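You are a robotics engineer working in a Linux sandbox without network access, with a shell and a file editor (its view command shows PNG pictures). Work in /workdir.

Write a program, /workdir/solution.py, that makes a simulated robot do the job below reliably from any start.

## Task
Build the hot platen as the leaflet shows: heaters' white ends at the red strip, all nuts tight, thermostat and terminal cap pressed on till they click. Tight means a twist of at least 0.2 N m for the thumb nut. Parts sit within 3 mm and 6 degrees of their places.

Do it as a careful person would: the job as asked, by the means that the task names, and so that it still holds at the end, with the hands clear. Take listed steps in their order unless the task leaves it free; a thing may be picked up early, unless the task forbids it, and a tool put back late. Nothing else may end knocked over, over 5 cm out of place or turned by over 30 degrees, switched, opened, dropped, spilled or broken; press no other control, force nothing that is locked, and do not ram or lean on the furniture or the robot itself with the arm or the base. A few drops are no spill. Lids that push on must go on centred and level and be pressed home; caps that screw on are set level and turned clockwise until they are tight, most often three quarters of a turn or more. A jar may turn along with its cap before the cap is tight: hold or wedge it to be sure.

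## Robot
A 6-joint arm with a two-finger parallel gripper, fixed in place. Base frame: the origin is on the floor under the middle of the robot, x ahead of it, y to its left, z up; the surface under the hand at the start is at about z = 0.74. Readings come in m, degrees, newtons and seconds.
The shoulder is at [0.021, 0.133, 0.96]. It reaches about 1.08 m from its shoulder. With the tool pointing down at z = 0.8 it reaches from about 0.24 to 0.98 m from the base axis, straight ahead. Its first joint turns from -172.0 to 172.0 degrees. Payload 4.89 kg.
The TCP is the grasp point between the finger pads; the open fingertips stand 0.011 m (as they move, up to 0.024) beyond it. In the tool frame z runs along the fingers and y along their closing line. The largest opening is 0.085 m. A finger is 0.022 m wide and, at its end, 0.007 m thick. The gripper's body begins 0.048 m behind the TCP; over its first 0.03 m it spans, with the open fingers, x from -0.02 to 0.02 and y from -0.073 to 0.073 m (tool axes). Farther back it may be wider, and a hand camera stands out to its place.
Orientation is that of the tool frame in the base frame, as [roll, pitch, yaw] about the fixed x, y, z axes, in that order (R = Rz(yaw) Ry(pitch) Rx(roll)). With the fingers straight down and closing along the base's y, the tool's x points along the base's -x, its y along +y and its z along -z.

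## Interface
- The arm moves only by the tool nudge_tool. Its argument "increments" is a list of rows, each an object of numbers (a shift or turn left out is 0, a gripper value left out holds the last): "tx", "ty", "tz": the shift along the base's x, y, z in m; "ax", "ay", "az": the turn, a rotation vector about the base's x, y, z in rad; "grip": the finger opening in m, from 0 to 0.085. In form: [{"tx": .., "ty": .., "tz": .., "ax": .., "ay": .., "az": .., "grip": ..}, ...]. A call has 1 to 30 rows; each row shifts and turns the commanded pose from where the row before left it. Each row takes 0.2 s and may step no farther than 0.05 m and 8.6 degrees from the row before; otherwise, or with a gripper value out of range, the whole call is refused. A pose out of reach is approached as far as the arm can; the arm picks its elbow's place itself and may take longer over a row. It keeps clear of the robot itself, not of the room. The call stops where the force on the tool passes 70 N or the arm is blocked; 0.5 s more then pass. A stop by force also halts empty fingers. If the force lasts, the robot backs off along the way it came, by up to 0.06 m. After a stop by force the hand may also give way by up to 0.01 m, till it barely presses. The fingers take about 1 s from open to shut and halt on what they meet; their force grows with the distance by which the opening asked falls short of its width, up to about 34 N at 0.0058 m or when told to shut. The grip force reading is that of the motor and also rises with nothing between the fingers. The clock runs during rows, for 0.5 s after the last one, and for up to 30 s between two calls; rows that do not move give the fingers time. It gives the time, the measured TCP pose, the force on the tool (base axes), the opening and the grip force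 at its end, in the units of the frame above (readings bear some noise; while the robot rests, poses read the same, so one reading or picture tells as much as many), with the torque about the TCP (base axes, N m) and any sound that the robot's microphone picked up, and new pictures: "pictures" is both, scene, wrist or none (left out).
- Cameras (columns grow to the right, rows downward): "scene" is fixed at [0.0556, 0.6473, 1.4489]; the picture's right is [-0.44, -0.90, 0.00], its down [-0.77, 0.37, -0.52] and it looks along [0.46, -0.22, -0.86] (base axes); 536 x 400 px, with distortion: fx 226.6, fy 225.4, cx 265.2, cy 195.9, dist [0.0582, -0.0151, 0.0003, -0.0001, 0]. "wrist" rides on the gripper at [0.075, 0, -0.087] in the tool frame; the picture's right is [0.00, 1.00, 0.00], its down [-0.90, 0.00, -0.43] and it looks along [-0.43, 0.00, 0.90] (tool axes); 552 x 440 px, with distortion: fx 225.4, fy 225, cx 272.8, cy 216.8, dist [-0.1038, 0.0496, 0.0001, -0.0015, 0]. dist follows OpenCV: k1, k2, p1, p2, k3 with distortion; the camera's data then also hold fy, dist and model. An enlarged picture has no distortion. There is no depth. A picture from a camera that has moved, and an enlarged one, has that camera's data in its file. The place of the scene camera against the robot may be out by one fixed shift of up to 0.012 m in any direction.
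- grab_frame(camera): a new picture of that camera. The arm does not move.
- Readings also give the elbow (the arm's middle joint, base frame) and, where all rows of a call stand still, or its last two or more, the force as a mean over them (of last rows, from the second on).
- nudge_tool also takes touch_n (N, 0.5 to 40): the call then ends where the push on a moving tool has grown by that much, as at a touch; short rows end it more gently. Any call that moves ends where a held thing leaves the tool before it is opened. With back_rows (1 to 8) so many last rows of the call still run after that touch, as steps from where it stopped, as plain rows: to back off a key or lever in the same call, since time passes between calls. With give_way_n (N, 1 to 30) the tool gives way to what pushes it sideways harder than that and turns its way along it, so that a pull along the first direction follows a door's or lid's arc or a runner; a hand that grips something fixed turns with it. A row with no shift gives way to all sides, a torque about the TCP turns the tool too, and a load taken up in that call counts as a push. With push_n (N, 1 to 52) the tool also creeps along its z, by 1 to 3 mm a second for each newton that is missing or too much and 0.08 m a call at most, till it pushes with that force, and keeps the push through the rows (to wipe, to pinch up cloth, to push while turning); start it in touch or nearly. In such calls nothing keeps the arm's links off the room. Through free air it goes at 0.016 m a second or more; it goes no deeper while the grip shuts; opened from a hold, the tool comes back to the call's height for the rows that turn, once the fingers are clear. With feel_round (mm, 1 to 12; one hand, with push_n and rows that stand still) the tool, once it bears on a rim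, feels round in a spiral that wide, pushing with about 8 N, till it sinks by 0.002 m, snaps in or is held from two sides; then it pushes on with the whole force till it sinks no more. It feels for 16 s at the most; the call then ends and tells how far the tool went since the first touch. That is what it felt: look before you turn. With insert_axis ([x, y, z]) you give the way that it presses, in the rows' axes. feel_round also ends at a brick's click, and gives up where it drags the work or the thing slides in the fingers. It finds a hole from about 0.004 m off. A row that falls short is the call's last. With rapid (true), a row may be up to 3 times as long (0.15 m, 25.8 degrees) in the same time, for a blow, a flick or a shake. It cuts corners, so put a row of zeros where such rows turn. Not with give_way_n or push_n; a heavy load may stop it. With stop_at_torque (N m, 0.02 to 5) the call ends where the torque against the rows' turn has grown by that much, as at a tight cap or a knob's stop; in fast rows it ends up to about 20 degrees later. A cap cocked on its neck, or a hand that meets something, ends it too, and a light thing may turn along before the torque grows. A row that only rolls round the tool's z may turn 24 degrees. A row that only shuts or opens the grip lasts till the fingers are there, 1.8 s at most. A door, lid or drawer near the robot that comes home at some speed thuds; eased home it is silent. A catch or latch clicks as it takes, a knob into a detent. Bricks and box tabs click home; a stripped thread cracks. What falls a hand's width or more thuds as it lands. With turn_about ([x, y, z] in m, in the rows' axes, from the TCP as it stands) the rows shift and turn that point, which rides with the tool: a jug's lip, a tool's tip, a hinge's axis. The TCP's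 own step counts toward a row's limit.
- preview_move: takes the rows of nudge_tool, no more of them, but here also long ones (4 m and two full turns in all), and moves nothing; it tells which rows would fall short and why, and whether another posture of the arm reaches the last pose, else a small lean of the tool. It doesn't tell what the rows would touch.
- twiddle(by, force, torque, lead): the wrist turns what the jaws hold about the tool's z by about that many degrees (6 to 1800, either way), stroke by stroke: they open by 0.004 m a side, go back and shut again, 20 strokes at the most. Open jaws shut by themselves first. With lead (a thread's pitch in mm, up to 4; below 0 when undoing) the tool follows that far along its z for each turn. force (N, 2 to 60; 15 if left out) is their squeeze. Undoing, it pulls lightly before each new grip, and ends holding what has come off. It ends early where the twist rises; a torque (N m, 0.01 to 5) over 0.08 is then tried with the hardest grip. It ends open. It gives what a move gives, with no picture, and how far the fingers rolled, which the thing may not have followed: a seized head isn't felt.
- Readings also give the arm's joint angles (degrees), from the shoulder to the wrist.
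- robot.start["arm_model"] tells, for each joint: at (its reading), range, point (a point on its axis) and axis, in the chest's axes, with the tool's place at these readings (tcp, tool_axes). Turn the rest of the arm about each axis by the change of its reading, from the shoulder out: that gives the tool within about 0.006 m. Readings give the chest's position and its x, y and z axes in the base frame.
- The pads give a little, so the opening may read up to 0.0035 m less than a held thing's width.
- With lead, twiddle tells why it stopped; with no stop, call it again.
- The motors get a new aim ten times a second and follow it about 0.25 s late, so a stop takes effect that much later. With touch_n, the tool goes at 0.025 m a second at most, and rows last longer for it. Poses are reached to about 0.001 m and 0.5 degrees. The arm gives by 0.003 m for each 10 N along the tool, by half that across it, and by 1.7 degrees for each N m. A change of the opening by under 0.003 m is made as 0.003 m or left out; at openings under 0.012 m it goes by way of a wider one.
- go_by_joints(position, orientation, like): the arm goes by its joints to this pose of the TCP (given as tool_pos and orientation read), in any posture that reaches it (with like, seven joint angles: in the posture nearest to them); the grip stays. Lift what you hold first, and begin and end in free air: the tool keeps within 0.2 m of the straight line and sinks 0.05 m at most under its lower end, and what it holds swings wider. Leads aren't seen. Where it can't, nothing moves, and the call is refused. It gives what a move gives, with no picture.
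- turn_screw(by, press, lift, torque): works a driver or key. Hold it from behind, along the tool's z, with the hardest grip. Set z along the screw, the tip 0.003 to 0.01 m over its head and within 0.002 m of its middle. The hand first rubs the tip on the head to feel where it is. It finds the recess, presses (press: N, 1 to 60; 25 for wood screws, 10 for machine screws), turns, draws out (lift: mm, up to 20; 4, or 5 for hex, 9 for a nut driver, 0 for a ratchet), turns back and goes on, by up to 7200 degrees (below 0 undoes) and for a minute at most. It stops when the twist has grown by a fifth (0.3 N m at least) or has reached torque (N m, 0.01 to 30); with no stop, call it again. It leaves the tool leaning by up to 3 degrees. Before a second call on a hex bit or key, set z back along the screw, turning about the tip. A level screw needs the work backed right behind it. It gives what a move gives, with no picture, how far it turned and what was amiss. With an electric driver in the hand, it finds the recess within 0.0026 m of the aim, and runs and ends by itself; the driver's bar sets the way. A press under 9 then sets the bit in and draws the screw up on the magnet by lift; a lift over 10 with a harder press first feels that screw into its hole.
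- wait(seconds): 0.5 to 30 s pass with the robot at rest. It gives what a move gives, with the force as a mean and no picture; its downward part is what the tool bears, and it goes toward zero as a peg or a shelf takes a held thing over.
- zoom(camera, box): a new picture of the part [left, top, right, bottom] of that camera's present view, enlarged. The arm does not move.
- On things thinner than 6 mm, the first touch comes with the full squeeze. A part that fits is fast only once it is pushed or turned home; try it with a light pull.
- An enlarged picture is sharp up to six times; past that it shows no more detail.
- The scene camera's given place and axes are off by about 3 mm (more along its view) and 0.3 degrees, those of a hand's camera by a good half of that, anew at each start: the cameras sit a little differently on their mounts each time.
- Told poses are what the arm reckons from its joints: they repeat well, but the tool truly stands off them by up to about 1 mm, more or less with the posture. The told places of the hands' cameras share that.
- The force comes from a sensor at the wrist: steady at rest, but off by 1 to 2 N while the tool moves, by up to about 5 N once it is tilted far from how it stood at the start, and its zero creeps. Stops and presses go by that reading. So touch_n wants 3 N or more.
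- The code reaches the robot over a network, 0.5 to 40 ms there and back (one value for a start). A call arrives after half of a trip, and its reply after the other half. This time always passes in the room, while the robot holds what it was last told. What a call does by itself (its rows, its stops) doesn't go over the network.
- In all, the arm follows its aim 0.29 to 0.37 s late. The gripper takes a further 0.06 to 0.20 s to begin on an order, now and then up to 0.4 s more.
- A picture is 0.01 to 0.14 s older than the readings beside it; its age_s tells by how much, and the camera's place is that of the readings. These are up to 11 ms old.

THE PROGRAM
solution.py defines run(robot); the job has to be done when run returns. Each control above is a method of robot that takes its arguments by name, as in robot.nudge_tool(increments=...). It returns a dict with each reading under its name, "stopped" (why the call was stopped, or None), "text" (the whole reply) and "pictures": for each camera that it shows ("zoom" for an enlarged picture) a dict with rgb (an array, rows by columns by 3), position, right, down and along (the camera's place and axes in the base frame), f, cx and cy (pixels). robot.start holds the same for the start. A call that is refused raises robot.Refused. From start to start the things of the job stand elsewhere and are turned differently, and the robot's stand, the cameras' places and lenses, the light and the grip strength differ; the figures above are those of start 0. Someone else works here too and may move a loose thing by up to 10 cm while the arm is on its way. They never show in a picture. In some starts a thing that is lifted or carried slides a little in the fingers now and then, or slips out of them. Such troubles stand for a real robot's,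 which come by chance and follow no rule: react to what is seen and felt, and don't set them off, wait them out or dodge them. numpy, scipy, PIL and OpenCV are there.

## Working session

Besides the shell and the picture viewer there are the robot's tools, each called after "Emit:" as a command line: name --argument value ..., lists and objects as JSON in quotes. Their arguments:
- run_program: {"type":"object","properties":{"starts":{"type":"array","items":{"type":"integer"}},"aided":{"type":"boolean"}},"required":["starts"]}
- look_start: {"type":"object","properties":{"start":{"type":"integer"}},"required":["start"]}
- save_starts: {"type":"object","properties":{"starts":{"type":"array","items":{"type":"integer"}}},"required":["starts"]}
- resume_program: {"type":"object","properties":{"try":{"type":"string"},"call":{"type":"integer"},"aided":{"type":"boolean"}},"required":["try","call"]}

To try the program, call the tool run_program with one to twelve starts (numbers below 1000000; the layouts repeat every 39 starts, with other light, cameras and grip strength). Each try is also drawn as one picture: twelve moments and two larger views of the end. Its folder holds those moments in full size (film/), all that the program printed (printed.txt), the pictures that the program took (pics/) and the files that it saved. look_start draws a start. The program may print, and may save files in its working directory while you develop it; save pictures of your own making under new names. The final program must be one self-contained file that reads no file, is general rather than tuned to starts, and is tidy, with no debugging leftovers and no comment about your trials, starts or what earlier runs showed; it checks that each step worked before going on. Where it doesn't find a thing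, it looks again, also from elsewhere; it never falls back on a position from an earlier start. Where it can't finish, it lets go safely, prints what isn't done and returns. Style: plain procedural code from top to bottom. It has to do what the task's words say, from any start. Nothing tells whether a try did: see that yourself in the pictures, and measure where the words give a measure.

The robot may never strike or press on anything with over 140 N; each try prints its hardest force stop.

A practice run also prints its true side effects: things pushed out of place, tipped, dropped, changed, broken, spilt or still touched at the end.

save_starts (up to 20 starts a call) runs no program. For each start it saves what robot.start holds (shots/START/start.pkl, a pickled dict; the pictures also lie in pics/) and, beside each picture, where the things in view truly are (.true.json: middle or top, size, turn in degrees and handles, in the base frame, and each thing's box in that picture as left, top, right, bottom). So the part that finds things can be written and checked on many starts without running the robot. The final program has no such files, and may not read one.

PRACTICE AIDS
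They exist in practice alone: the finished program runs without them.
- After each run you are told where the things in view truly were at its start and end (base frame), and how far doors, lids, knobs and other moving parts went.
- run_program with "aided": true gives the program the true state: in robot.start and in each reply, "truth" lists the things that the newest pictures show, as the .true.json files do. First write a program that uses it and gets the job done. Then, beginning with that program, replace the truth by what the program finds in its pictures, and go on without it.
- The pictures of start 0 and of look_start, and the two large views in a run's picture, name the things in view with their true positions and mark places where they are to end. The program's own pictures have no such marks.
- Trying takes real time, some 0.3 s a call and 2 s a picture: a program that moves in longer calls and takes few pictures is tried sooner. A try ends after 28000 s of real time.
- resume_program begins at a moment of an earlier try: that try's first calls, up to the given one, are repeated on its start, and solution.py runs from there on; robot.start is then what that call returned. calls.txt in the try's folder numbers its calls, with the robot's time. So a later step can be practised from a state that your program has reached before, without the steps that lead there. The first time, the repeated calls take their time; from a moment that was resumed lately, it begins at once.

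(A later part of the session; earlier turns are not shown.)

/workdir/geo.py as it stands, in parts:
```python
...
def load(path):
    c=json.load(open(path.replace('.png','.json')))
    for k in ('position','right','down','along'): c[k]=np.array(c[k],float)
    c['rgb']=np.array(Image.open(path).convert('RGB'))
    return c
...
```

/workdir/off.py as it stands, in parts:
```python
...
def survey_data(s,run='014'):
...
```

```bash
cd /workdir && cat src/h_plan.py; cat exp_head.py; cat off.py
```

```text
# ---------------------------------------------------------------- choosing where and how to grip and to let go

def clutter(tops, kind, place):
    """Heights for all but the part itself that these top views show: flat things, small things, and big ones."""
    wide = tops[0]
    taken = wide["seen"].copy()
    for top in tops:
        own = np.zeros(taken.shape, np.uint8)
        shadow = on_level(top["view"], project(top["view"], carry(place, points_of(kind))), top["spots"][0, 0, 2])
        cv2.fillConvexPoly(own, cv2.convexHull(np.int32((shadow - top["spots"][0, 0])[:, :2] / CELL + 0.5)), 1)
        taken &= ~(top["bare"] | top["seen"] & ndimage.binary_dilation(own, iterations=2))
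    local = np.abs(carry(inverse(STATE["base"]), wide["spots"]))
    platen = (local[..., 0] < 0.095) & (local[..., 1] < 0.085)
    taken = ndimage.binary_opening(taken & ~platen, np.ones((2, 2)))
    depth = ndimage.distance_transform_edt(taken | ~wide["seen"]) * CELL
    big = (depth > 0.07) & taken
    flat = np.max([likeness(wide["tint"], tint, 0.2) for tint in (WOOD, COPPER, PALE_GREEN)], axis=0) > 0.5
    heights = np.where(flat, 0.011, 0.02) * taken
    if big.any():
        heights = np.maximum(heights, 2 * depth * taken * (ndimage.distance_transform_edt(~big) * CELL < 0.08))
    return heights


def ground_round(point, loose=None):
    """Height maps round a point, a cell to the mm: the platen, loose things, and both with a margin."""
    corner = point[:2] - 0.2
    firm = np.zeros((400, 400), np.float32)
    solids = [carry(STATE["base"], solid) for solid in BASE_SOLIDS]
    solids += [carry(seat_pose(seat), s["points"]) for kind, seat in STATE["placed"] for s in SHAPES[kind]]
    for solid in sorted(solids, key=lambda points: points[:, 2].max()):
        cv2.fillConvexPoly(firm, cv2.convexHull(np.int32((solid[:, :2] - corner) / MM + 0.5)), solid[:, 2].max() - TABLE)
    loose = np.zeros_like(firm) if loose is None else cv2.resize(np.float32(loose), (400, 400), interpolation=0)
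    near = cv2.dilate(np.maximum(firm, loose), cv2.getStructuringElement(cv2.MORPH_ELLIPSE, (13, 13)))
    return {"corner": corner, "layers": np.pad(np.stack([firm, loose, near], -1), ((1, 1), (1, 1), (0, 0)))}


def heights_at(ground, points):
    cells = np.clip(np.int32((points[:, :2] - ground["corner"]) / MM + 1.5), 0, 401)
    return ground["layers"][cells[:, 1], cells[:, 0]]


def hand_points(opening):
    """Points all over the hand, its camera and the wrist, in the tool frame."""
    pieces = hand_pieces(opening) + [cuboid((45, 98), (-30, 30), (-120, -80)), cuboid((-36, 36), (-36, 36), (-280, -85))]
    shares = np.arange(4)[:, None] / 6
    points = [(piece[:, None, None] * shares + piece[None, :, None] * (1 - shares)).reshape(-1, 3) for piece in pieces]
    return np.unique(np.round(np.vstack(points), 4), axis=0)


def crowding(tool, hand, ground):
    """What it costs to have the hand there: endless if it meets the table or the platen."""
    points = carry(tool, hand)
    depths = heights_at(ground, points) - (points[:, 2:] - TABLE)
    if depths[:, 0].max() > MM:
        return np.inf
    return np.sum(np.clip(depths[:, 1:] / 0.004, 0, 1) * [1, 0.05])


def lean_of(tool):
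    return angle_between(tool[:3, 2], -UP)


def grasps(kind, place):
    """The tool poses that grip a part where it lies, each with a cost for leaning or being off its middle."""
    if kind in LONG or LYING[0] < tilt_of(place) < LYING[1]:
        yaws = heading(place[:3, 0 if kind in LONG else 2]) + np.array([0, 180])
    else:
        yaws = range(0, 360, 15)
    rolls = (0, -4, 4, -8, 8) if kind in LONG else (0,)
    offsets = (0, -8, 8, -16, 16, -24, 24, -32, 32, -42, 42) if kind in LONG else (0,)
    tips = cuboid((-11, 11), np.array([-1, 1]) * (GRIPS[kind][0] / 2 + 11), (5,))
    found = []
    for yaw in yaws:
        for lean in (0, -5, 5, -10, 10, -20, 20, -30, 30, -45, 45, -55, -62):
            for roll in rolls:
                turn = tool_turn(yaw, lean) @ spin("x", roll)
                for offset in offsets:
                    spot = carry(place, np.array([offset, 0, GRIPS[kind][1]]) * MM)
                    spot[2] = max(spot[2], TABLE + 0.002 - np.min(tips @ turn[2]))
                    tool = pose(spot - turn[:, 2] * (finger_reach(width_of(kind)) - 0.005), turn)
                    found.append((0.08 * abs(lean) + 0.5 * abs(roll) + 0.12 * abs(offset), tool))
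    return sorted(found, key=lambda grasp: grasp[0])


def as_gripped(kind, held):
    """A part's pose in the tool frame once the pads have centred it and turned it square to them."""
    position = held[:3, 3] * [1, 0, 1]
    if kind == "cover":
        return pose(position, held[:3, :3])
    axis = unit(held[:3, 0 if kind in LONG else 2] * [1, 0, 1])
    side = np.array([0, -np.sign(axis[0]) or 1, 0])
    if kind in LONG:
        return pose(position, np.stack([axis, side, np.cross(axis, side)], 1))
    return pose(position, np.stack([np.cross(side, axis), side, axis], 1))


def plan_release(kind, held, targets, ground):
    """The best of the tool poses that put a held part at one of the targets: (cost, target's number, pose)."""
    hand = STATE["hands"][kind]
    turns = range(0, 360, 15) if kind in ROUND else (0, 180) if kind in ("bar", "block") else (0,)
    best = np.inf, None, None
    for number, target in enumerate(targets):
        for turn in turns:
            tool = target @ pose(turn=spin("z", turn)) @ inverse(held)
            cost = 0.5 * number + 0.1 * lean_of(tool)
            if cost < best[0] and lean_of(tool) < 65 and within_reach(tool):
                cost += abs(last_joint(tool)) / 150 + min(crowding(tool, hand, ground), np.inf)
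                cost += 15 * apart(carry(tool, STATE["mount"][:3, 3]), ground["corner"] + 0.2 if False else np.r_[ground["corner"] + 0.2, 0])
                if cost < best[0]:
                    best = cost, number, tool
    return best


def plan_grasp(kind, place, ground, targets, target_ground, failed):
    """The best grasp from which the part can be put at one of the targets: (cost, pose)."""
    best = np.inf, None
    for cost, tool in grasps(kind, place):
        if cost >= best[0]:
            break
        cost += 20 * sum(np.abs(difference(tool, other) / ([0.006] * 3 + [0.4] * 3)).max() < 1 for other in failed)
        if cost < best[0] and within_reach(tool):
            cost += abs(last_joint(tool)) / 100 + crowding(tool, STATE["hands"][kind], ground)
            if cost < best[0]:
                cost += plan_release(kind, as_gripped(kind, inverse(tool) @ place), targets, target_ground)[0]
                if cost < best[0]:
                    best = cost, tool
    return best


def resting_places(kind, place):
    """Looks for bare table near a part and well within reach. Returns the poses in which it could rest there."""
    point = place[:3, 3]
    stand_over(point, grip=None)
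    top = top_view(look(point, 0.5), point, 0.36)
    local = np.abs(carry(inverse(place), top["spots"]) - (0 if kind in ("cover",) else patch_middle(kind))) / MM
    size = (90, 80) if kind == "cover" else PATCHES[kind][3]
    own = (local[..., 0] < size[0] + 25) & (local[..., 1] < size[1] + 25) if kind == "cover" else False
    angle = heading(place[:3, 0]) if kind == "cover" else bearing_of(point) + 90
    room = stencil(*size, angle, -99, 99 + (12 if kind == "cover" else 28))
    taken = cv2.filter2D(np.float32(~(top["bare"] | own)), -1, room, borderType=cv2.BORDER_REPLICATE)
    radius = np.linalg.norm((top["spots"] - STATE["shoulder"])[..., :2], axis=2)
    cost = 20 * taken + np.linalg.norm(top["spots"] - point, axis=2) + 10 * np.maximum(radius - 0.87, 0)
    spot = top["spots"][np.unravel_index(np.argmin(cost), cost.shape)]
    turns = [spin("z", angle), spin("z", angle + 180)][:2 if kind == "heater" else 1]
    if kind in ROUND:
        lying = [spin("yz", [90, angle]), spin("yz", [90, angle + 180])]
        turns = lying if kind == "sensor" else turns + (lying if tilt_of(place) > LYING[1] else [])
    places = [pose(spot - turn @ patch_middle(kind), turn) for turn in turns]
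    return [shifted(p, (TABLE - min(carry(p, solid_of(kind))[:, 2])) * UP) for p in places]
def show(P): return np.round(np.r_[(P[:3,3])*1e3,Rotation.from_matrix(P[:3,:3]).as_euler('xyz',degrees=True)],2)
def begin(robot):
    STATE.update(robot=robot,mount_error=np.zeros(6),lens=robot.start['pictures']['wrist'])
    STATE['shoulder']=np.array(robot.start['chest position'])+robot.start['arm_model']['point'][0]; take_in(robot.start); STATE['aim']=STATE['tool']; STATE['mount']=inverse(STATE['tool'])@told_pose(STATE['lens'])
def aim_camera(point,yaw,lean,dist,off=0):
    R=tool_turn(yaw,lean); T=pose((0,0,0),R); C=T@STATE['mount']; d=C[:3,:3]@np.array([0,-np.sin(np.radians(off)),np.cos(np.radians(off))])
    return pose(np.array(point)-d*dist-C[:3,3],R)
def calibrate(B):
    V=[]; c=carry(B,[0,0,.03]); b=heading(c)
    for yaw,lean in ((-90,0),(0,-20),(0,20),(90,0)):
        move(aim_camera(c,b+yaw,lean,.25,10)); V.append(look(carry(B,points_of('base')),.005))
    B,s=fit(V,SHAPES['base'],B,(5,5,1.5,.2,.2,3),(5,3,2,1,.7,.5),True); print('cal',STATE['mount_error']*1e3,show(B),s)
    return B
def over(p,z,R): return pose([p[0],p[1],TABLE+z*MM],R)
def travel(goal,grip=None,z=125):
    move(over(STATE['aim'][:3,3],z,STATE['aim'][:3,:3]),over(goal[:3,3],z,goal[:3,:3]),goal,grip=grip)
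def settle(goal,pt,tol=.25,tries=6):
    for k in range(tries):
        e=(carry(goal,pt)-carry(STATE['tool'],pt))
        if np.linalg.norm(e[:2])<tol*MM: break
        a=shifted(STATE['aim'],[e[0]*.6,e[1]*.6,0]); move(shifted(a,[0,0,.003]),a)
    return k
def pick(kind,P,yaw,tip,free=(4,4,.5,0,0,0)):
    R=tool_turn(yaw); w=WIDTH[kind]
    travel(over(P[:3,3],85,R),grip=w+.014)
    P,s=fit([look(carry(P,points_of(kind)),.01)],SHAPES[kind],P,free); print(kind,show(P),s)
    g=over(P[:3,3],finger_reach(w)/MM+tip,R); move(shifted(g,[0,0,.01]),g,step=.02); set_grip(0)
    print(posture(STATE['tool']),STATE['reply']['joint angles'])
    H0=inverse(STATE['tool'])@P
    move(shifted(g,[0,0,.03]),step=.02)
    P=STATE['tool']@H0
    Q,s=fit([look(carry(P,points_of(kind)),.004)],SHAPES[kind],P,(2,2,2,1,1,1) ); H=inverse(STATE['tool'])@Q
    print(' held',STATE['opening'],show(H0),show(H),s)
    return H
"""offline helpers"""
import json,glob,numpy as np,cv2
from PIL import Image
import sys
exec(''.join(open(f).read() for f in sorted(glob.glob('/workdir/src/[a-e]_*.py'))))
STATE['mount_error']=np.zeros(6)
MOUNT=pose([.075,0,-.087],np.array([[0,1,0],[-.903,0,-.4297],[-.4297,0,.903]]).T)
def mkview(c,opening=.085,balance=True):
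    told=pose(c['position'],Rotation.from_matrix(np.stack([c['right'],c['down'],c['along']],1)).as_matrix())
    v=dict(told=told,f=c['f'],centre=np.array([c['cx'],c['cy']]),image=c['rgb'].astype(np.float32),rgb=c['rgb'])
    tool=told@inverse(MOUNT); m=np.zeros(c['rgb'].shape[:2],np.uint8)
    for p in hand_pieces(opening):
        cv2.fillConvexPoly(m,cv2.convexHull(project(v,carry(tool,p)).astype(np.int32)),1)
    v['clear']=m==0; v['tool']=tool
    return v
def loadview(path,opening=.085):
    c=json.load(open(path.replace('.png','.json'))); c['rgb']=np.array(Image.open(path).convert('RGB'))
    return mkview(c,opening)
def draw(view,items,k=1,mask=False):
    im=cv2.resize(np.clip(view['image'],0,255).astype(np.uint8)[:,:,::-1],None,fx=k,fy=k,interpolation=cv2.INTER_CUBIC).copy()
    if mask:
        cs,_=cv2.findContours(cv2.resize((~view['clear']).astype(np.uint8),None,fx=k,fy=k),cv2.RETR_LIST,cv2.CHAIN_APPROX_NONE); cv2.drawContours(im,cs,-1,(0,255,255),1)
    for shapes,place in items:
        for s in shapes:
            pts,_=outline(view,place,s['points'])
            for u in project(view,carry(place,pts)):
                if np.abs(u).max()<3000: cv2.circle(im,tuple(int(x) for x in ((u+.5)*k-.5)*16),int(16*.8),(255,0,255),-1,cv2.LINE_AA,4)
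    return im
def grid(ims,cols,out='/workdir/pics/m1.png',k=1):
    h=max(i.shape[0] for i in ims);w=max(i.shape[1] for i in ims)
    ims=[cv2.copyMakeBorder(i,0,h-i.shape[0],0,w-i.shape[1],cv2.BORDER_CONSTANT) for i in ims]
    while len(ims)%cols: ims.append(ims[0]*0)
    M=np.vstack([np.hstack(ims[i:i+cols]) for i in range(0,len(ims),cols)])
    if k!=1: M=cv2.resize(M,None,fx=k,fy=k,interpolation=cv2.INTER_AREA)
    cv2.imwrite(out,M)
def show(P): return np.round(np.r_[(P[:3,3]-[0,0,TABLE])*1e3,Rotation.from_matrix(P[:3,:3]).as_euler('xyz',degrees=True)],2)
import pickle
NAMES={'cartridge heater':'heater','heat sensor':'sensor','copper clamp bar':'bar','insulating block':'block','platen cover':'cover','white spacer':'spacer','safety thermostat':'thermostat','terminal cap':'cap','thumb nut':'nut','heater plate':'base','heater stand':'tray','sensor stand':'holder'}
def survey_data(s,run='014'):
    D=pickle.load(open(f'/workdir/runs/{run}_start{s}/data.pkl','rb')); T={}
    for d in D:
        for t in d['truth'] or []:
            if t['name'] in NAMES: T[(NAMES[t['name']],)+tuple(np.round(t['centre'][:2],2))]=t
    U=[]
    for k,t in T.items():
        if not any(n==k[0] and np.linalg.norm(np.array(u['centre'])-t['centre'])<.01 for n,u in U): U.append((k[0],t))
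    return D,U
```

View /workdir/start0/pics/000_scene.png

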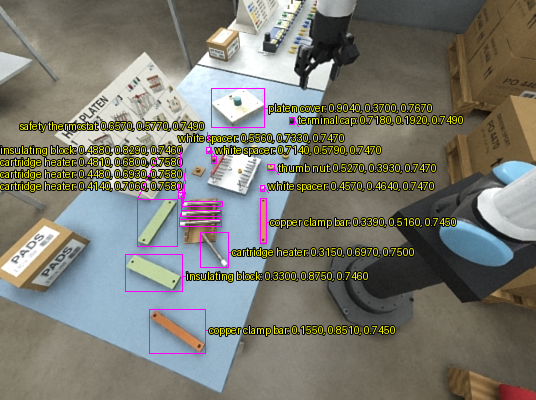

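```bash
cd /workdir && ls runs runs/013* runs/014_start0 | head -90; cat exp2.py; cat exp3.py; cat /tmp/det.py /tmp/tb.py; nproc; free -g
```

```text
runs:
002_start1
003_start1
004_start1
005_start1
006_start1
007_start0
007_start2
007_start4
010_start1
011_start1
012_start1
013_start1
014_start0
014_start10
014_start14
014_start3
014_start4
014_start45
014_start50
014_start56
014_start58
014_start88
014_start91
014_start96

runs/013_start1:
calls.txt
film
film.png
pics
printed.txt
solution.py

runs/014_start0:
calls.txt
data.pkl
film
film.png
pics
printed.txt
solution.py
def rep(tag):
    r=STATE['reply']; print('  ',tag,r['clock'],r['force'],r['moment'],r['gripper_width'],[l for l in r['text'].split('\n') if not l.startswith(('clock','tool_pos','orient','force','moment','grip','joint','elbow','chest'))],{k:v for k,v in r.items() if 'sound' in k or 'heard' in k})
def held(kind,H,free=(2,2,2,1,1,1)):
    P=STATE['tool']@H; v=look(carry(P,points_of(kind)),.004)
    Q,s=fit([v],SHAPES[kind],v['tool']@H,free); return inverse(v['tool'])@Q,s
def pick2(kind,P,yaw,tip,free,lean=0):
    R=tool_turn(yaw,lean); w=WIDTH[kind]
    travel(over(P[:3,3],100 if kind=='cover' else 85,R),grip=w+.012,z=150)
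    P,s=fit([look(carry(P,points_of(kind)),.01)],SHAPES[kind],P,free)
    g=shifted(pose(P[:3,3],R),[0,0,finger_reach(w)+tip*MM]); move(shifted(g,[0,0,.01]),g,step=.02); set_grip(0)
    H0=inverse(STATE['tool'])@P
    move(shifted(g,[0,0,.03]),step=.02)
    H,s2=held(kind,H0); print(kind,round(s,2),show(H0),show(H),round(s2,2),STATE['opening'])
    return H
def put(kind,H,B,seat,entry,yaw,push=0,off=(0,0)):
    S=B@seat; R=tool_turn(yaw)
    def goal(B,H,h):
        S=B@seat
        if kind in('heater','bar','block','cover'): T=S@inverse(H); T=pose((0,0,0),tool_turn(heading(-T[:3,0])))
        else: T=pose((0,0,0),R)
        return pose(S[:3,3]+[off[0]*MM,off[1]*MM,h*MM]-T[:3,:3]@H[:3,3],T[:3,:3])
    g=goal(B,H,entry+20); travel(g,z=max(150,(g[2,3]-TABLE)/MM))
    H,s=held(kind,H,(1,1,1,1,1,1))
    B2=B
    if kind not in('cover','cap','nut'):
        B2,sb=fit([look(carry(B,points_of('base')),.003)],SHAPES['base'],B,(1,1,.5,0,0,.5),(1.5,1,.7,.5)); print('  local',show(inverse(B)@B2),round(sb,2),show(H),round(s,2))
    g=goal(B2,H,entry+3); move(g); n=settle(g,H[:3,3],.35,4)
    ht=lambda: (inverse(B2@seat)@STATE['tool']@H)[:3,3]*1e3
    e=ht(); st=move(shifted(STATE['aim'],[0,0,-min(entry+4,8)*MM]),step=.0015,touch_n=4)
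    if not st and entry>4: st=move(shifted(STATE['aim'],[0,0,(4-entry-1)*MM]),step=.003,touch_n=6)
    print('  ',n,e.round(1),ht().round(1),bool(st)); rep('low')
    if ht()[2]>1.5 and kind!='nut' or ht()[2]>8 or push:
        call('nudge_tool',increments=[{}]*3,push_n=push or 8,feel_round=3); print('  ',ht().round(1)); rep('feel')
    if kind=='nut':
        for k in range(3):
            call('twiddle',by=1800,force=20,torque=.3,lead=1.0); print('  ',ht().round(1),show(STATE['tool'])); rep('twiddle')
            if 'rose' in STATE['reply']['text'] or 'torque' in STATE['reply']['text'] or ht()[2]<.5: break
    set_grip(WIDTH[kind]+.006); move(shifted(STATE['aim'],[0,0,.04]),step=.02)
    v=look(carry(S,points_of(kind)),.01); Q,s=fit([v],SHAPES[kind],S,(2,2,2,1,1,1)); print('   end',show(inverse(S)@Q),round(s,2))
def run(robot):
    np.set_printoptions(suppress=True,linewidth=200)
    begin(robot); B=calibrate(pose([.6013,.4176,TABLE],spin('z',-44.4))); y0=heading(B[:3,1])
    at=lambda xy,z,yaw=0: pose(np.array([*xy,z])*MM,spin('z',yaw))
    for (xy,z,yaw,pitch),x in zip((((.526,.558),18,37,0),((.504,.587),18,37,0),((.483,.616),18,37,0),((.463,.704),10,-89,-4)),SLOTS):
        H=pick2('heater',pose([*xy,TABLE+z*MM],spin('z',yaw)@spin('y',pitch)),yaw,-4,(3,3,2,0,2,3)); put('heater',H,B,at((x,0),22.2,90),10,y0)
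    H=pick2('thermostat',pose([.767,.507,TABLE]),60,8,(4,4,.5,0,0,0)); put('thermostat',H,B,at(POST,26),6,y0,push=30)
    H=pick2('sensor',pose([.457,.433,TABLE]),135,16,(4,4,.5,0,0,0)); put('sensor',H,B,at(SOCKET,17),11,y0,off=(1.2,1))
    for kind,L,z in (('bar',(((.391,.388),-61),((.387,.52),-39)),29),('block',(((.387,.683),41),((.378,.872),-5)),39)):
        for (xy,yaw),y in zip(L,(52,-52)):
            H=pick2(kind,pose([*xy,TABLE],spin('z',yaw)),yaw,2 if kind=='bar' else 6,(4,4,.5,0,0,3)); put(kind,H,B,at((0,y),z),78-z,0)
    for xy,st,o in zip(((.726,.277),(.781,.286),(.769,.441),(.626,.646)),STUDS,(0,0,0,1.5)):
        H=pick2('spacer',pose([*xy,TABLE]),heading(xy),3,(4,4,.5,0,0,0)); put('spacer',H,B,at(st,51),27,y0,off=(o,o))
    H=pick2('cover',pose([.918,.156,TABLE],spin('z',75)),-15,33,(4,4,.5,0,0,3)); put('cover',H,B,at((0,0),41),13,0)
    for xy,st in zip(((.507,.304),(.666,.219),(.72,.37),(.788,.393)),STUDS):
        H=pick2('nut',pose([*xy,TABLE]),heading(xy)+(90 if xy[0]==.72 else 0),6,(4,4,.5,0,0,0)); put('nut',H,B,at(st,68),10,y0)
    H=pick2('cap',pose([.641,.125,TABLE]),10,5,(4,4,.5,0,0,0)); put('cap',H,B,at(TERMINAL,73),8,y0,push=30)
    move(shifted(STATE['aim'],[0,0,.05])); move(aim_camera(carry(B,[0,0,.05]),y0,30,.3,10)); look(carry(B,points_of('base')),.02)
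import pickle
def table_bearings(picture):
    rgb=cv2.GaussianBlur(picture['rgb'].astype(np.float32),(0,0),1.5)+10
    view={"told":told_pose(picture),"f":picture["f"],"centre":np.array([picture["cx"],picture["cy"]])}
    spots=on_level(view,np.stack(np.meshgrid(*map(np.arange,rgb.shape[1::-1])),-1),TABLE)-STATE['shoulder']
    r=np.hypot(spots[...,0],spots[...,1]); blue=np.log(rgb[...,2]/rgb[...,0])
    m=ndimage.binary_opening((r>.5)&(r<1.1)&(blue>np.median(blue)+.15)&(rgb[...,1]>0.7*rgb[...,2]))
    lab,n=ndimage.label(m); sizes=np.bincount(lab[m]); m&=sizes[np.minimum(lab,len(sizes)-1)]>.15*sizes.max()
    return np.percentile(heading(spots[m].T),[.5,99.5])
def overview(bearing,radius):
    d=spin('z',bearing)[:,0]; point=STATE['shoulder']*[1,1,0]+radius*d+TABLE*UP
    side=90 if posture(STATE['tool'])[1]<0 else -90
    turn=tool_turn(bearing+side,-10)
    at=STATE['shoulder']+min(radius,.78)*d-turn@STATE['mount'][:3,3]; at[2]=.95
    st=move(pose(at,turn),grip=.085)
    t=np.cross(UP,d)
    pts=[point+a*d*.18+b*t*.14 for a in(-1,1) for b in (-1,1)]
    return look(pts,0),st
def run(robot):
    begin(robot); D=[]
    zoom=robot.zoom
    class R:
        def __getattr__(s,n): return getattr(robot,n)
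        def zoom(s,**k):
            r=zoom(**k); D.append(dict(pic=r['pictures']['zoom'],truth=r.get('truth'),opening=STATE['opening'])); return r
    STATE['robot']=R()
    lo,hi=table_bearings(robot.start['pictures']['scene']); print(lo,hi)
    bs=np.linspace(lo+10,hi-10,int(np.ceil((hi-lo-20)/14))+1)
    move(pose([*STATE['aim'][:2,3],.95],STATE['aim'][:3,:3]))
    for b in bs: print(overview(b,.6)[1],end=' ')
    for b in bs[::-1]: print(overview(b,.92)[1],end=' ')
    pickle.dump(D,open('data.pkl','wb'))
from off import *
import time,sys
np.set_printoptions(precision=2,suppress=True,linewidth=200)
COUNT=dict(base=1,heater=4,thermostat=1,sensor=1,bar=2,block=2,spacer=4,cover=1,nut=4,cap=1)
def centre(v): return on_level(v,np.array(v['image'].shape[1::-1])/2,TABLE)
for s in (0,4,10,50,56,58,91,96,14):
    D,U=survey_data(s); V=[mkview(d['pic']) for d in D]; t=time.time()
    STATE['table_tint']=np.median([bluest_colour(v)[:2] for v in V],0)
    tops=[top_view(v,centre(v),.25) for v in V]; out=[]
    for k in COUNT:
        C=sorted([(a,p,ang,i) for i,top in enumerate(tops) for a,p,ang in patches(top,k) if bare_share(top,p,k)>.2],key=lambda c:-c[0]); M=[]
        for a,p,ang,i in C:
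            mid=on_level(V[i],project(V[i],p),TABLE+(patch_middle(k)[2] or .014))
            if all(np.linalg.norm(mid-m[1])>(.018 if k not in('base','cover') else .05) for m in M if m[2]>.5) and len(M)<COUNT[k]+2:
                P,sc=identify([V[i]],k,mid,ang); M.append((a,mid,sc,bare_share(tops[i],p,k),tilt_of(P) if P is not None else 0))
        T=[np.array(t['centre']) for n,t in U if n==k]
        out.append(k[:3]+':'+','.join('%d%s%s'%(m[2]*100,'*' if any(np.linalg.norm((m[1]-x)[:2])<(.02 if k!='base' else .1) for x in T) else '','L' if m[4]>50 else '') for m in M))
    print(s,' '.join(out),'%.0fs'%(time.time()-t))
from off import *
import pickle
ims=[]
for s in list(range(20))+list(range(39,59))+list(range(78,98)):
    st=pickle.load(open(f'shots/{s}/start.pkl','rb')); c=st['pictures']['scene']
    rgb=cv2.GaussianBlur(c['rgb'].astype(np.float32),(0,0),1.5)+10
    v,u=np.mgrid[:rgb.shape[0],:rgb.shape[1]]
    rays=np.stack([(u-c['cx'])/c['f'],(v-c['cy'])/c['f'],np.ones(u.shape)],-1)@told_pose(c)[:3,:3].T
    P=np.array(c['position'])+rays*(TABLE-c['position'][2])/np.minimum(rays[...,2:],-.05)-[.06,0,0]
    r=np.hypot(P[...,0],P[...,1]); b=np.degrees(np.arctan2(P[...,1],P[...,0]))
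    blue=np.log(rgb[...,2]/rgb[...,0]); near=(r>.5)&(r<1.1)
    m=near&(blue>np.median(blue)+.15)&(rgb[...,1]>0.7*rgb[...,2])
    m=ndimage.binary_opening(m,iterations=1)
    lab,n=ndimage.label(m); k=np.argmax(np.bincount(lab[m])); m=lab==k
    lo,hi=np.percentile(b[m],[.5,99.5])
    T=[t for f in glob.glob(f'shots/{s}/pics/*.true.json') for t in json.load(open(f))['things']]
    bs=[heading(np.array(t['centre'])-[.06,0,0]) for t in T]
    print(s,'%.0f %.0f | margins %.0f %.0f'%(lo,hi,min(bs)-lo,hi-max(bs)),end=' ;; ' if s%3 else '\n')
    im=c['rgb'][:,:,::-1].copy(); cs,_=cv2.findContours(m.astype(np.uint8),cv2.RETR_EXTERNAL,cv2.CHAIN_APPROX_NONE); cv2.drawContours(im,cs,-1,(0,0,255),2); cv2.putText(im,str(s),(5,40),0,1.4,(0,255,255),3); ims.append(cv2.resize(im,(268,200),interpolation=cv2.INTER_AREA))
grid(ims[:30],6)
2
               total        used        free      shared  buff/cache   available
Mem:               3           0           3           0           0           3
Swap:              0           0           0
```

```bash
cd /workdir && cut -c1-260 runs/013_start1/printed.txt | sed -n '20,200p' | grep -v '^\[\|^(' | head -110; grep -n 'push_n' -A2 runs/013_start1/calls.txt | cut -c1-220 | head -30
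```

```text
   low 82.3 [-0.1, -0.1, 0.3] [0.02, -0.02, 0.01] 0.0 [] {}
   end [-1.87  0.8  -0.83  0.    0.11  0.61] 0.39
thermostat 0.0 [  -0.19   -0.18   32.1   179.95    0.09 -120.  ] [   0.21   -0.15   32.34  179.97    0.1  -120.  ] 0.03 0.0
  local [ 0.4  -0.39 -0.04  0.   -0.    0.  ] 0.81 [   0.21   -0.15   32.34  179.97    0.1  -120.  ] 0.0
   3 [0.2 0.4 9.6] [ 0.   0.4 -2.1] False
   low 100.9 [0.1, -0.2, 0.1] [0.03, 0.0, 0.02] 0.0 [] {}
   [ 3.8  1.1 -2.4]
   feel 118.1 [-1.4, 4.3, 7.3] [0.04, -0.01, -0.02] 0.0 ['mean force: [-1.34, 3.2, 7.44]', 'the tool went since the first touch: [0.0029, -0.0021, 0.0001]'] {}
   end [ 0.17  0.03  0.02 -0.    0.01  0.  ] 0.01
sensor 1.0 [  0.14  -0.87  40.23 179.86  -0.   -45.2 ] [  -0.01   -0.07   40.11 -179.95    0.29  -45.19] 0.63 0.0128
  local [ 0.37 -0.4  -0.08  0.    0.   -0.01] 0.86 [  -0.     -0.13   40.1  -179.86    0.41  -45.2 ] 0.57
   3 [ 0.5  1.5 13.8] [ 0.6  1.6 10.8] True
   low 138.3 [-0.3, -0.2, 0.5] [0.03, -0.03, 0.01] 0.0128 ["stopped in row 5: the force on the tool changed by as much as was asked; the commanded pose now lies on the row's line, as far along as the tool got"] {}
   [-0.6 -0.   0.1]
   feel 144.7 [0.3, -0.3, 0.2] [0.03, -0.05, 0.01] 0.0128 ['mean force: [-0.48, -0.92, 6.87]', 'the tool went since the first touch: [-0.0027, -0.0003, -0.011]', 'stopped in row 3: it sank and bears again, or is held from two sides; the commanded pose is now t
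   end [-0.39 -0.1  -0.26  0.03  0.14  0.  ] 0.75
bar 1.0 [   0.13    0.21   26.94 -179.8     0.1  -179.53] [  -0.      0.01   27.11 -179.81    0.51 -179.7 ] 1.0 0.018
  local [-0.07 -0.14  0.22  0.   -0.   -0.07] 0.57 [  -0.05   -0.01   27.12 -179.81    0.51 -179.69] 0.86
   1 [ 0.4  0.3 51.9] [-0.3  0.6 -1. ] False
   low 164.8 [-0.4, -0.8, 1.8] [0.06, 0.04, 0.03] 0.018 [] {}
   end [-0.59  0.26 -0.83 -0.05 -0.45 -0.09] 0.9
bar 0.99 [  -0.15   -0.15   26.22 -179.8     0.3  -179.8 ] [  -0.43    1.82   26.17 -179.89    0.16  179.21] 0.33 0.0
  local [-0.06 -0.25  0.11  0.   -0.    0.02] 0.65 [   0.01    1.95   26.17 -179.91    0.24  179.38] 0.06
   3 [-0.1  0.4 52.2] [-0.3 -0.1 -2.3] False
   low 187.2 [-0.3, -0.4, 0.5] [0.05, -0.05, 0.02] 0.0 [] {}
   end [ 1.11  0.24  0.02 -0.01  0.06 -0.06] 0.01
block 0.95 [  0.15  -0.19  28.99 179.99   0.1  175.99] [   0.74   -0.15   29.24 -179.95    0.39  178.14] 0.97 0.0387
  local [ 0.17 -0.29  0.14 -0.   -0.   -0.07] 0.34 [   0.62   -0.01   29.27 -179.88    0.36  178.18] 0.98
   3 [ 0.3  0.3 42.5] [ 0.4  0.1 -0.3] False
   low 209.6 [-1.0, -0.7, 2.8] [0.1, 0.03, 0.03] 0.0387 [] {}
   end [ 0.54  0.09 -0.03  0.06  0.03 -0.22] 0.88
block 0.97 [  1.74   3.61  48.   179.6   -0.3  179.54] [  0.58   3.48  51.06 179.48  -0.01 179.65] 0.92 0.0
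  local [ 0.27 -0.75  0.25  0.    0.    0.04] 0.64 [ -0.1    3.38  51.1  179.5   -0.11 179.65] 0.18
   1 [ 0.4  0.2 41.9] [-0.1 -0.3 -2.3] False
   low 231.7 [-0.6, -0.7, 0.1] [0.1, -0.08, 0.02] 0.0 [] {}
   end [ 0.55 -0.71 -0.02  0.04 -0.   -0.1 ] 0.19
spacer 0.99 [  -0.32   -0.14   27.03  179.87   -0.06 -159.4 ] [   0.2     0.02   27.21 -179.99    0.09 -159.4 ] 0.78 0.0147
  local [ 0.   -0.12 -0.48  0.    0.   -0.1 ] 0.49 [   0.21    0.02   27.18 -179.98    0.12 -159.39] 0.7
   0 [ 0.1 -0.2 30.8] [ 0.3  0.3 15. ] True
   low 248.4 [-0.4, -0.7, 0.8] [0.08, -0.03, 0.02] 0.0147 ["stopped in row 6: the force on the tool changed by as much as was asked; the commanded pose now lies on the row's line, as far along as the tool got"] {}
   [ 0.2 -1.2  0.7]
   feel 252.4 [-0.5, -0.3, 0.4] [0.05, -0.08, 0.01] 0.0147 ['mean force: [-1.42, -0.77, 5.78]', 'the tool went since the first touch: [-0.0009, -0.0009, -0.0144]', 'stopped in row 3: it sank and bears again, or is held from two sides; the commanded pose is now
   end [ 0.42 -0.91  0.3   0.12  0.1  -0.  ] 0.56
spacer 0.99 [  -0.35    0.18   26.72 -179.87    0.06 -159.9 ] [  -0.11    0.07   26.56 -179.72    0.2  -159.9 ] 0.72 0.0152
  local [ 0.48 -0.28  0.38  0.    0.   -0.03] 0.67 [  -0.05    0.03   26.38 -179.72    0.33 -159.9 ] 0.53
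   3 [-0.5  0.3 29.8] [ 0.2  0.6 14.1] True
   low 271.9 [-0.2, -0.3, 1.0] [0.03, -0.01, 0.01] 0.0152 ["stopped in row 6: the force on the tool changed by as much as was asked; the commanded pose now lies on the row's line, as far along as the tool got"] {}
   [ -1.1  -0.5 -22.2]
   feel 278.0 [0.7, -0.2, 0.5] [0.04, -0.03, 0.01] 0.0152 ['mean force: [-0.9, -0.75, 4.84]', 'the tool went since the first touch: [-0.0015, 0.0001, -0.0364]', 'stopped in row 3: it sank and bears again, or is held from two sides; the commanded pose is now th
   end [ 1.68 -0.17  0.01  0.02 -0.03  0.  ] 0.19
spacer 1.0 [  -0.04    0.05   27.47  179.81   -0.12 -150.4 ] [  -0.01    0.02   26.96 -179.98    0.07 -150.38] 0.81 0.0152
  local [ 0.27 -0.6  -0.19  0.   -0.   -0.  ] 0.48 [  -0.02    0.02   26.98 -179.97    0.07 -150.36] 0.69
   0 [-0.   0.2 29.3] [ 0.2  0.6 14.5] True
   low 292.7 [-0.7, -0.8, 0.9] [0.1, -0.11, 0.0] 0.0152 ["stopped in row 6: the force on the tool changed by as much as was asked; the commanded pose now lies on the row's line, as far along as the tool got"] {}
   [-1.1 -0.1  0.1]
   feel 297.0 [-0.2, -0.7, 1.6] [0.06, -0.07, 0.01] 0.0152 ['mean force: [-1.11, -1.1, 6.51]', 'the tool went since the first touch: [-0.0011, 0.0007, -0.0144]', 'stopped in row 3: it sank and bears again, or is held from two sides; the commanded pose is now t
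   end [-0.62 -0.48  0.12  0.05  0.04  0.01] 0.52
spacer 1.0 [  -0.08   -0.17   27.45 -180.      0.   -134.  ] [   0.17    0.03   27.3  -179.83    0.07 -133.99] 0.71 0.0147
  local [ 0.24 -0.04 -0.11  0.    0.   -0.05] 0.62 [   0.22    0.04   27.18 -179.7     0.11 -133.98] 0.46
   3 [-0.2  1.7 30.2] [ 0.   1.8 29.2] True
   low 314.5 [-0.5, -0.6, 0.5] [0.09, -0.08, 0.01] 0.0147 ["stopped in row 4: the force on the tool changed by as much as was asked; the commanded pose now lies on the row's line, as far along as the tool got"] {}
   [-0.8 -1.5 15.1]
   feel 320.5 [-0.4, -0.9, 1.0] [0.12, -0.08, 0.02] 0.0147 ['mean force: [-0.45, -0.76, 7.06]', 'the tool went since the first touch: [-0.0028, -0.0019, -0.0141]', 'stopped in row 3: it sank and bears again, or is held from two sides; the commanded pose is now
   end [-0.11 -0.17 -0.06  0.09  0.05 -0.01] 0.13
cover 0.98 [ -0.53  -0.44  56.43 179.7   -0.    89.7 ] [ -0.26   0.    56.43 179.48   0.12  89.74] 0.95 0.0341
   0 [-0.1 -0.1 15.7] [-0.2  0.1 11.8] True
   low 336.9 [0.0, -0.8, -3.2] [0.12, 0.0, 0.01] 0.0341 ["stopped in row 6: the force on the tool changed by as much as was asked; the commanded pose now lies on the row's line, as far along as the tool got"] {}
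   [ 0.4 -1.4 -7.1]
   feel 341.1 [0.3, -0.4, -0.9] [0.07, -0.03, 0.01] 0.0341 ['mean force: [-0.99, -1.69, 1.7]', 'the tool went since the first touch: [-0.0014, -0.0015, -0.0052]', 'stopped in row 3: it sank and bears again, or is held from two sides; the commanded pose is now 
   end [-0.08  0.72 -1.09  0.21 -0.35 -0.24] 0.22
nut 0.98 [   0.5     0.71   29.75 -180.      0.   -149.1 ] [   1.08   -0.01   29.28 -179.78    0.24 -149.08] 0.97 0.0244
   1 [-0.1  0.2 12.6] [ 0.1  0.2 10.4] True
   low 358.0 [-0.1, -0.5, 0.2] [0.02, 0.01, 0.02] 0.0244 ["stopped in row 5: the force on the tool changed by as much as was asked; the commanded pose now lies on the row's line, as far along as the tool got"] {}
   [ 1.2 -3.   5.5]
   feel 375.4 [0.9, 5.7, 6.4] [0.18, -0.09, 0.02] 0.0244 ['mean force: [0.73, 0.14, 7.8]', 'the tool went since the first touch: [-0.0012, -0.0032, -0.0005]'] {}
   [ 0.7 -3.2  4.3] [585.  501.9 841.8 179.8   0.2  64.4]
   twiddle 440.9 [-0.4, -0.6, 0.5] [0.09, -0.06, 0.01] 0.0376 ['mean force: [-0.35, -0.67, 0.35]', 'fingers rolled: 1060.0', 'strokes: 7'] {}
   [ 0.1 -3.3  2.6] [ 585.9  502.6  840.1 -179.5    0.1  134.6]
   twiddle 514.1 [0.2, -0.8, 0.4] [0.12, 0.03, 0.01] 0.0372 ['mean force: [0.18, -0.74, 0.32]', 'fingers rolled: 830.0', 'strokes: 7'] {}
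   [ 1.5 -4.4  2.9] [ 585.7  502.5  840.4 -179.8   -0.4 -115.3]
   twiddle 537.7 [0.2, -1.2, 0.4] [0.17, 0.03, 0.01] 0.0376 ['mean force: [0.29, -1.17, 0.23]', 'fingers rolled: 62.0', 'strokes: 3', 'stopped: the twist at the wrist rose to the torque asked for'] {}
   end [ 0.98 -3.13  0.19  0.16  0.31  0.05] 0.93
nut 1.0 [  -0.28   -0.18   29.74  179.84    0.16 -161.5 ] [   0.03    0.02   29.75 -179.96    0.42 -161.43] 0.93 0.0253
   0 [ 0.2  0.1 12.8] [ 0.2  0.1 11. ] True
   low 550.6 [0.4, -0.7, 0.8] [0.11, 0.07, 0.02] 0.0253 ["stopped in row 4: the force on the tool changed by as much as was asked; the commanded pose now lies on the row's line, as far along as the tool got"] {}
   [ 1.9 -2.8  5.4]
   feel 556.3 [0.6, -0.7, 0.8] [0.1, 0.01, 0.02] 0.0253 ['mean force: [-0.54, -0.55, 7.32]', 'the tool went since the first touch: [-0.0007, -0.0034, -0.0055]', 'stopped in row 3: it sank and bears again, or is held from two sides; the commanded pose is now th
   [ 1.6 -2.8  3.3] [614.5 326.9 841.4 180.   -0.1  44.9]
   twiddle 622.1 [0.2, -1.2, 0.3] [0.18, 0.03, 0.02] 0.0381 ['mean force: [0.29, -1.01, 0.24]', 'fingers rolled: 1080.0', 'strokes: 7'] {}
   [ 1.9 -2.8  1.9] [614.5 327.  840.  179.2  -0.1  44.8]
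   twiddle 684.7 [0.5, -0.9, 0.6] [0.13, 0.06, 0.02] 0.0385 ['mean force: [0.37, -0.85, 0.53]', 'fingers rolled: 900.0', 'strokes: 6'] {}
   [ 1.7 -3.2  0.6] [614.2 326.8 838.7 179.8   0.4 106.6]
   twiddle 746.1 [-0.1, -1.2, 0.4] [0.18, -0.02, 0.01] 0.0376 ['mean force: [-0.2, -0.99, 0.42]', 'fingers rolled: 688.0', 'strokes: 6', 'stopped: the twist at the wrist rose to the torque asked for'] {}
   end [ 0.38 -2.33  0.57  0.04  0.07 -0.09] 0.9
nut 0.94 [  0.92  -1.36  44.56 179.92   0.72 -62.3 ] [  0.5    0.52  44.58 179.82   0.57 -62.3 ] 0.91 0.0
   0 [-0.   0.3 12.6] [ 0.4  0.7 -2. ] False
   low 765.4 [0.1, -0.6, 0.7] [0.08, 0.01, 0.02] 0.0 [] {}
   [ 0.4  0.6 -2.2] [ 690.2  403.5  851.  -180.     0.4 -135.4]
   twiddle 767.5 [0.0, -0.7, 0.5] [0.09, 0.0, 0.02] 0.0 ['mean force: [0.03, -0.74, 0.5]', 'fingers rolled: 0.0', 'strokes: 0', 'stopped: the jaws are shut, and hold nothing'] {}
   end [ 0.27  0.2   0.09 -0.01  0.02 -0.  ] 0.04
nut 0.99 [  -0.68    0.39   30.13 -179.78    0.22 -153.3 ] [  -0.11    0.02   29.43 -179.65    0.47 -153.32] 0.97 0.0244
   3 [-0.2 -0.2 13. ] [0.1 0.  4.9] True
   low 785.2 [-0.3, -0.9, 1.0] [0.15, -0.05, 0.01] 0.0244 ["stopped in row 3: the force on the tool changed by as much as was asked; the commanded pose now lies on the row's line, as far along as the tool got"] {}
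   [1.2 1.2 4.8] [ 515.7  432.6  843.5  179.9    0.2 -114.9]
   twiddle 806.4 [0.0, -0.9, 0.8] [0.13, 0.0, 0.01] 0.0 ['mean force: [-0.17, -1.05, 1.01]', 'fingers rolled: 160.0', 'strokes: 2', 'stopped: the grip shut on nothing'] {}
   [1.2 1.2 4.8] [ 515.7  432.6  843.5  179.9    0.2 -114.9]
   twiddle 808.5 [0.0, -1.1, 0.5] [0.17, 0.01, 0.01] 0.0 ['mean force: [0.06, -1.0, 0.46]', 'fingers rolled: 0.0', 'strokes: 0', 'stopped: the jaws are shut, and hold nothing'] {}
   [1.2 1.2 4.8] [ 515.7  432.6  843.5  179.9    0.2 -114.9]
   twiddle 810.6 [0.2, -0.9, 0.5] [0.13, 0.04, 0.01] 0.0 ['mean force: [0.06, -1.02, 0.46]', 'fingers rolled: 0.0', 'strokes: 0', 'stopped: the jaws are shut, and hold nothing'] {}
   end [ 0.43 -0.45 -0.34  0.02  0.02 -0.  ] 0.02
```

```bash
cd /workdir && PYTHONPATH=$PYTHONPATH:/workdir python - <<'E'
from off import *
D,U=survey_data(0)
print(U[0]); print([ (n,t['centre'],t.get('turn')) for n,t in U if n=='heater'])
import pickle
st=pickle.load(open('shots/0/start.pkl','rb')); print(st.keys()); print(st['arm_model']['point'][:2])
zs={}
for f in glob.glob('shots/*/pics/*.true.json'):
    for t in json.load(open(f))['things']:
        zs.setdefault(t['name'],set()).add(round(t['centre'][2],3))
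print(zs)
E
```

```text
('heater', {'name': 'cartridge heater', 'centre': [0.315, 0.697, 0.75], 'size': [0.012, 0.13, 0.012], 'yaw': 104.0, 'tilt': 4, 'foot_top_z': [0.74, 0.761]})
[('heater', [0.315, 0.697, 0.75], None), ('heater', [0.414, 0.706, 0.758], None), ('heater', [0.448, 0.693, 0.758], None), ('heater', [0.481, 0.68, 0.758], None)]
dict_keys(['stopped', 'text', 'clock', 'tool_pos', 'orientation', 'force', 'moment', 'gripper_width', 'grip_force', 'joint angles', 'elbow', 'chest position', 'chest axes', 'pictures', 'arm_model'])
[[0.06, 0.0, 0.0], [0.0214, 0.1325, 0.0]]
{'cartridge heater': {0.746, 0.758, 0.757, 0.75}, 'heat sensor': {0.754, 0.746, 0.764}, 'copper clamp bar': {0.745}, 'insulating block': {0.746}, 'platen cover': {0.767}, 'white spacer': {0.747}, 'safety thermostat': {0.749}, 'terminal cap': {0.749}, 'thumb nut': {0.747}}
```

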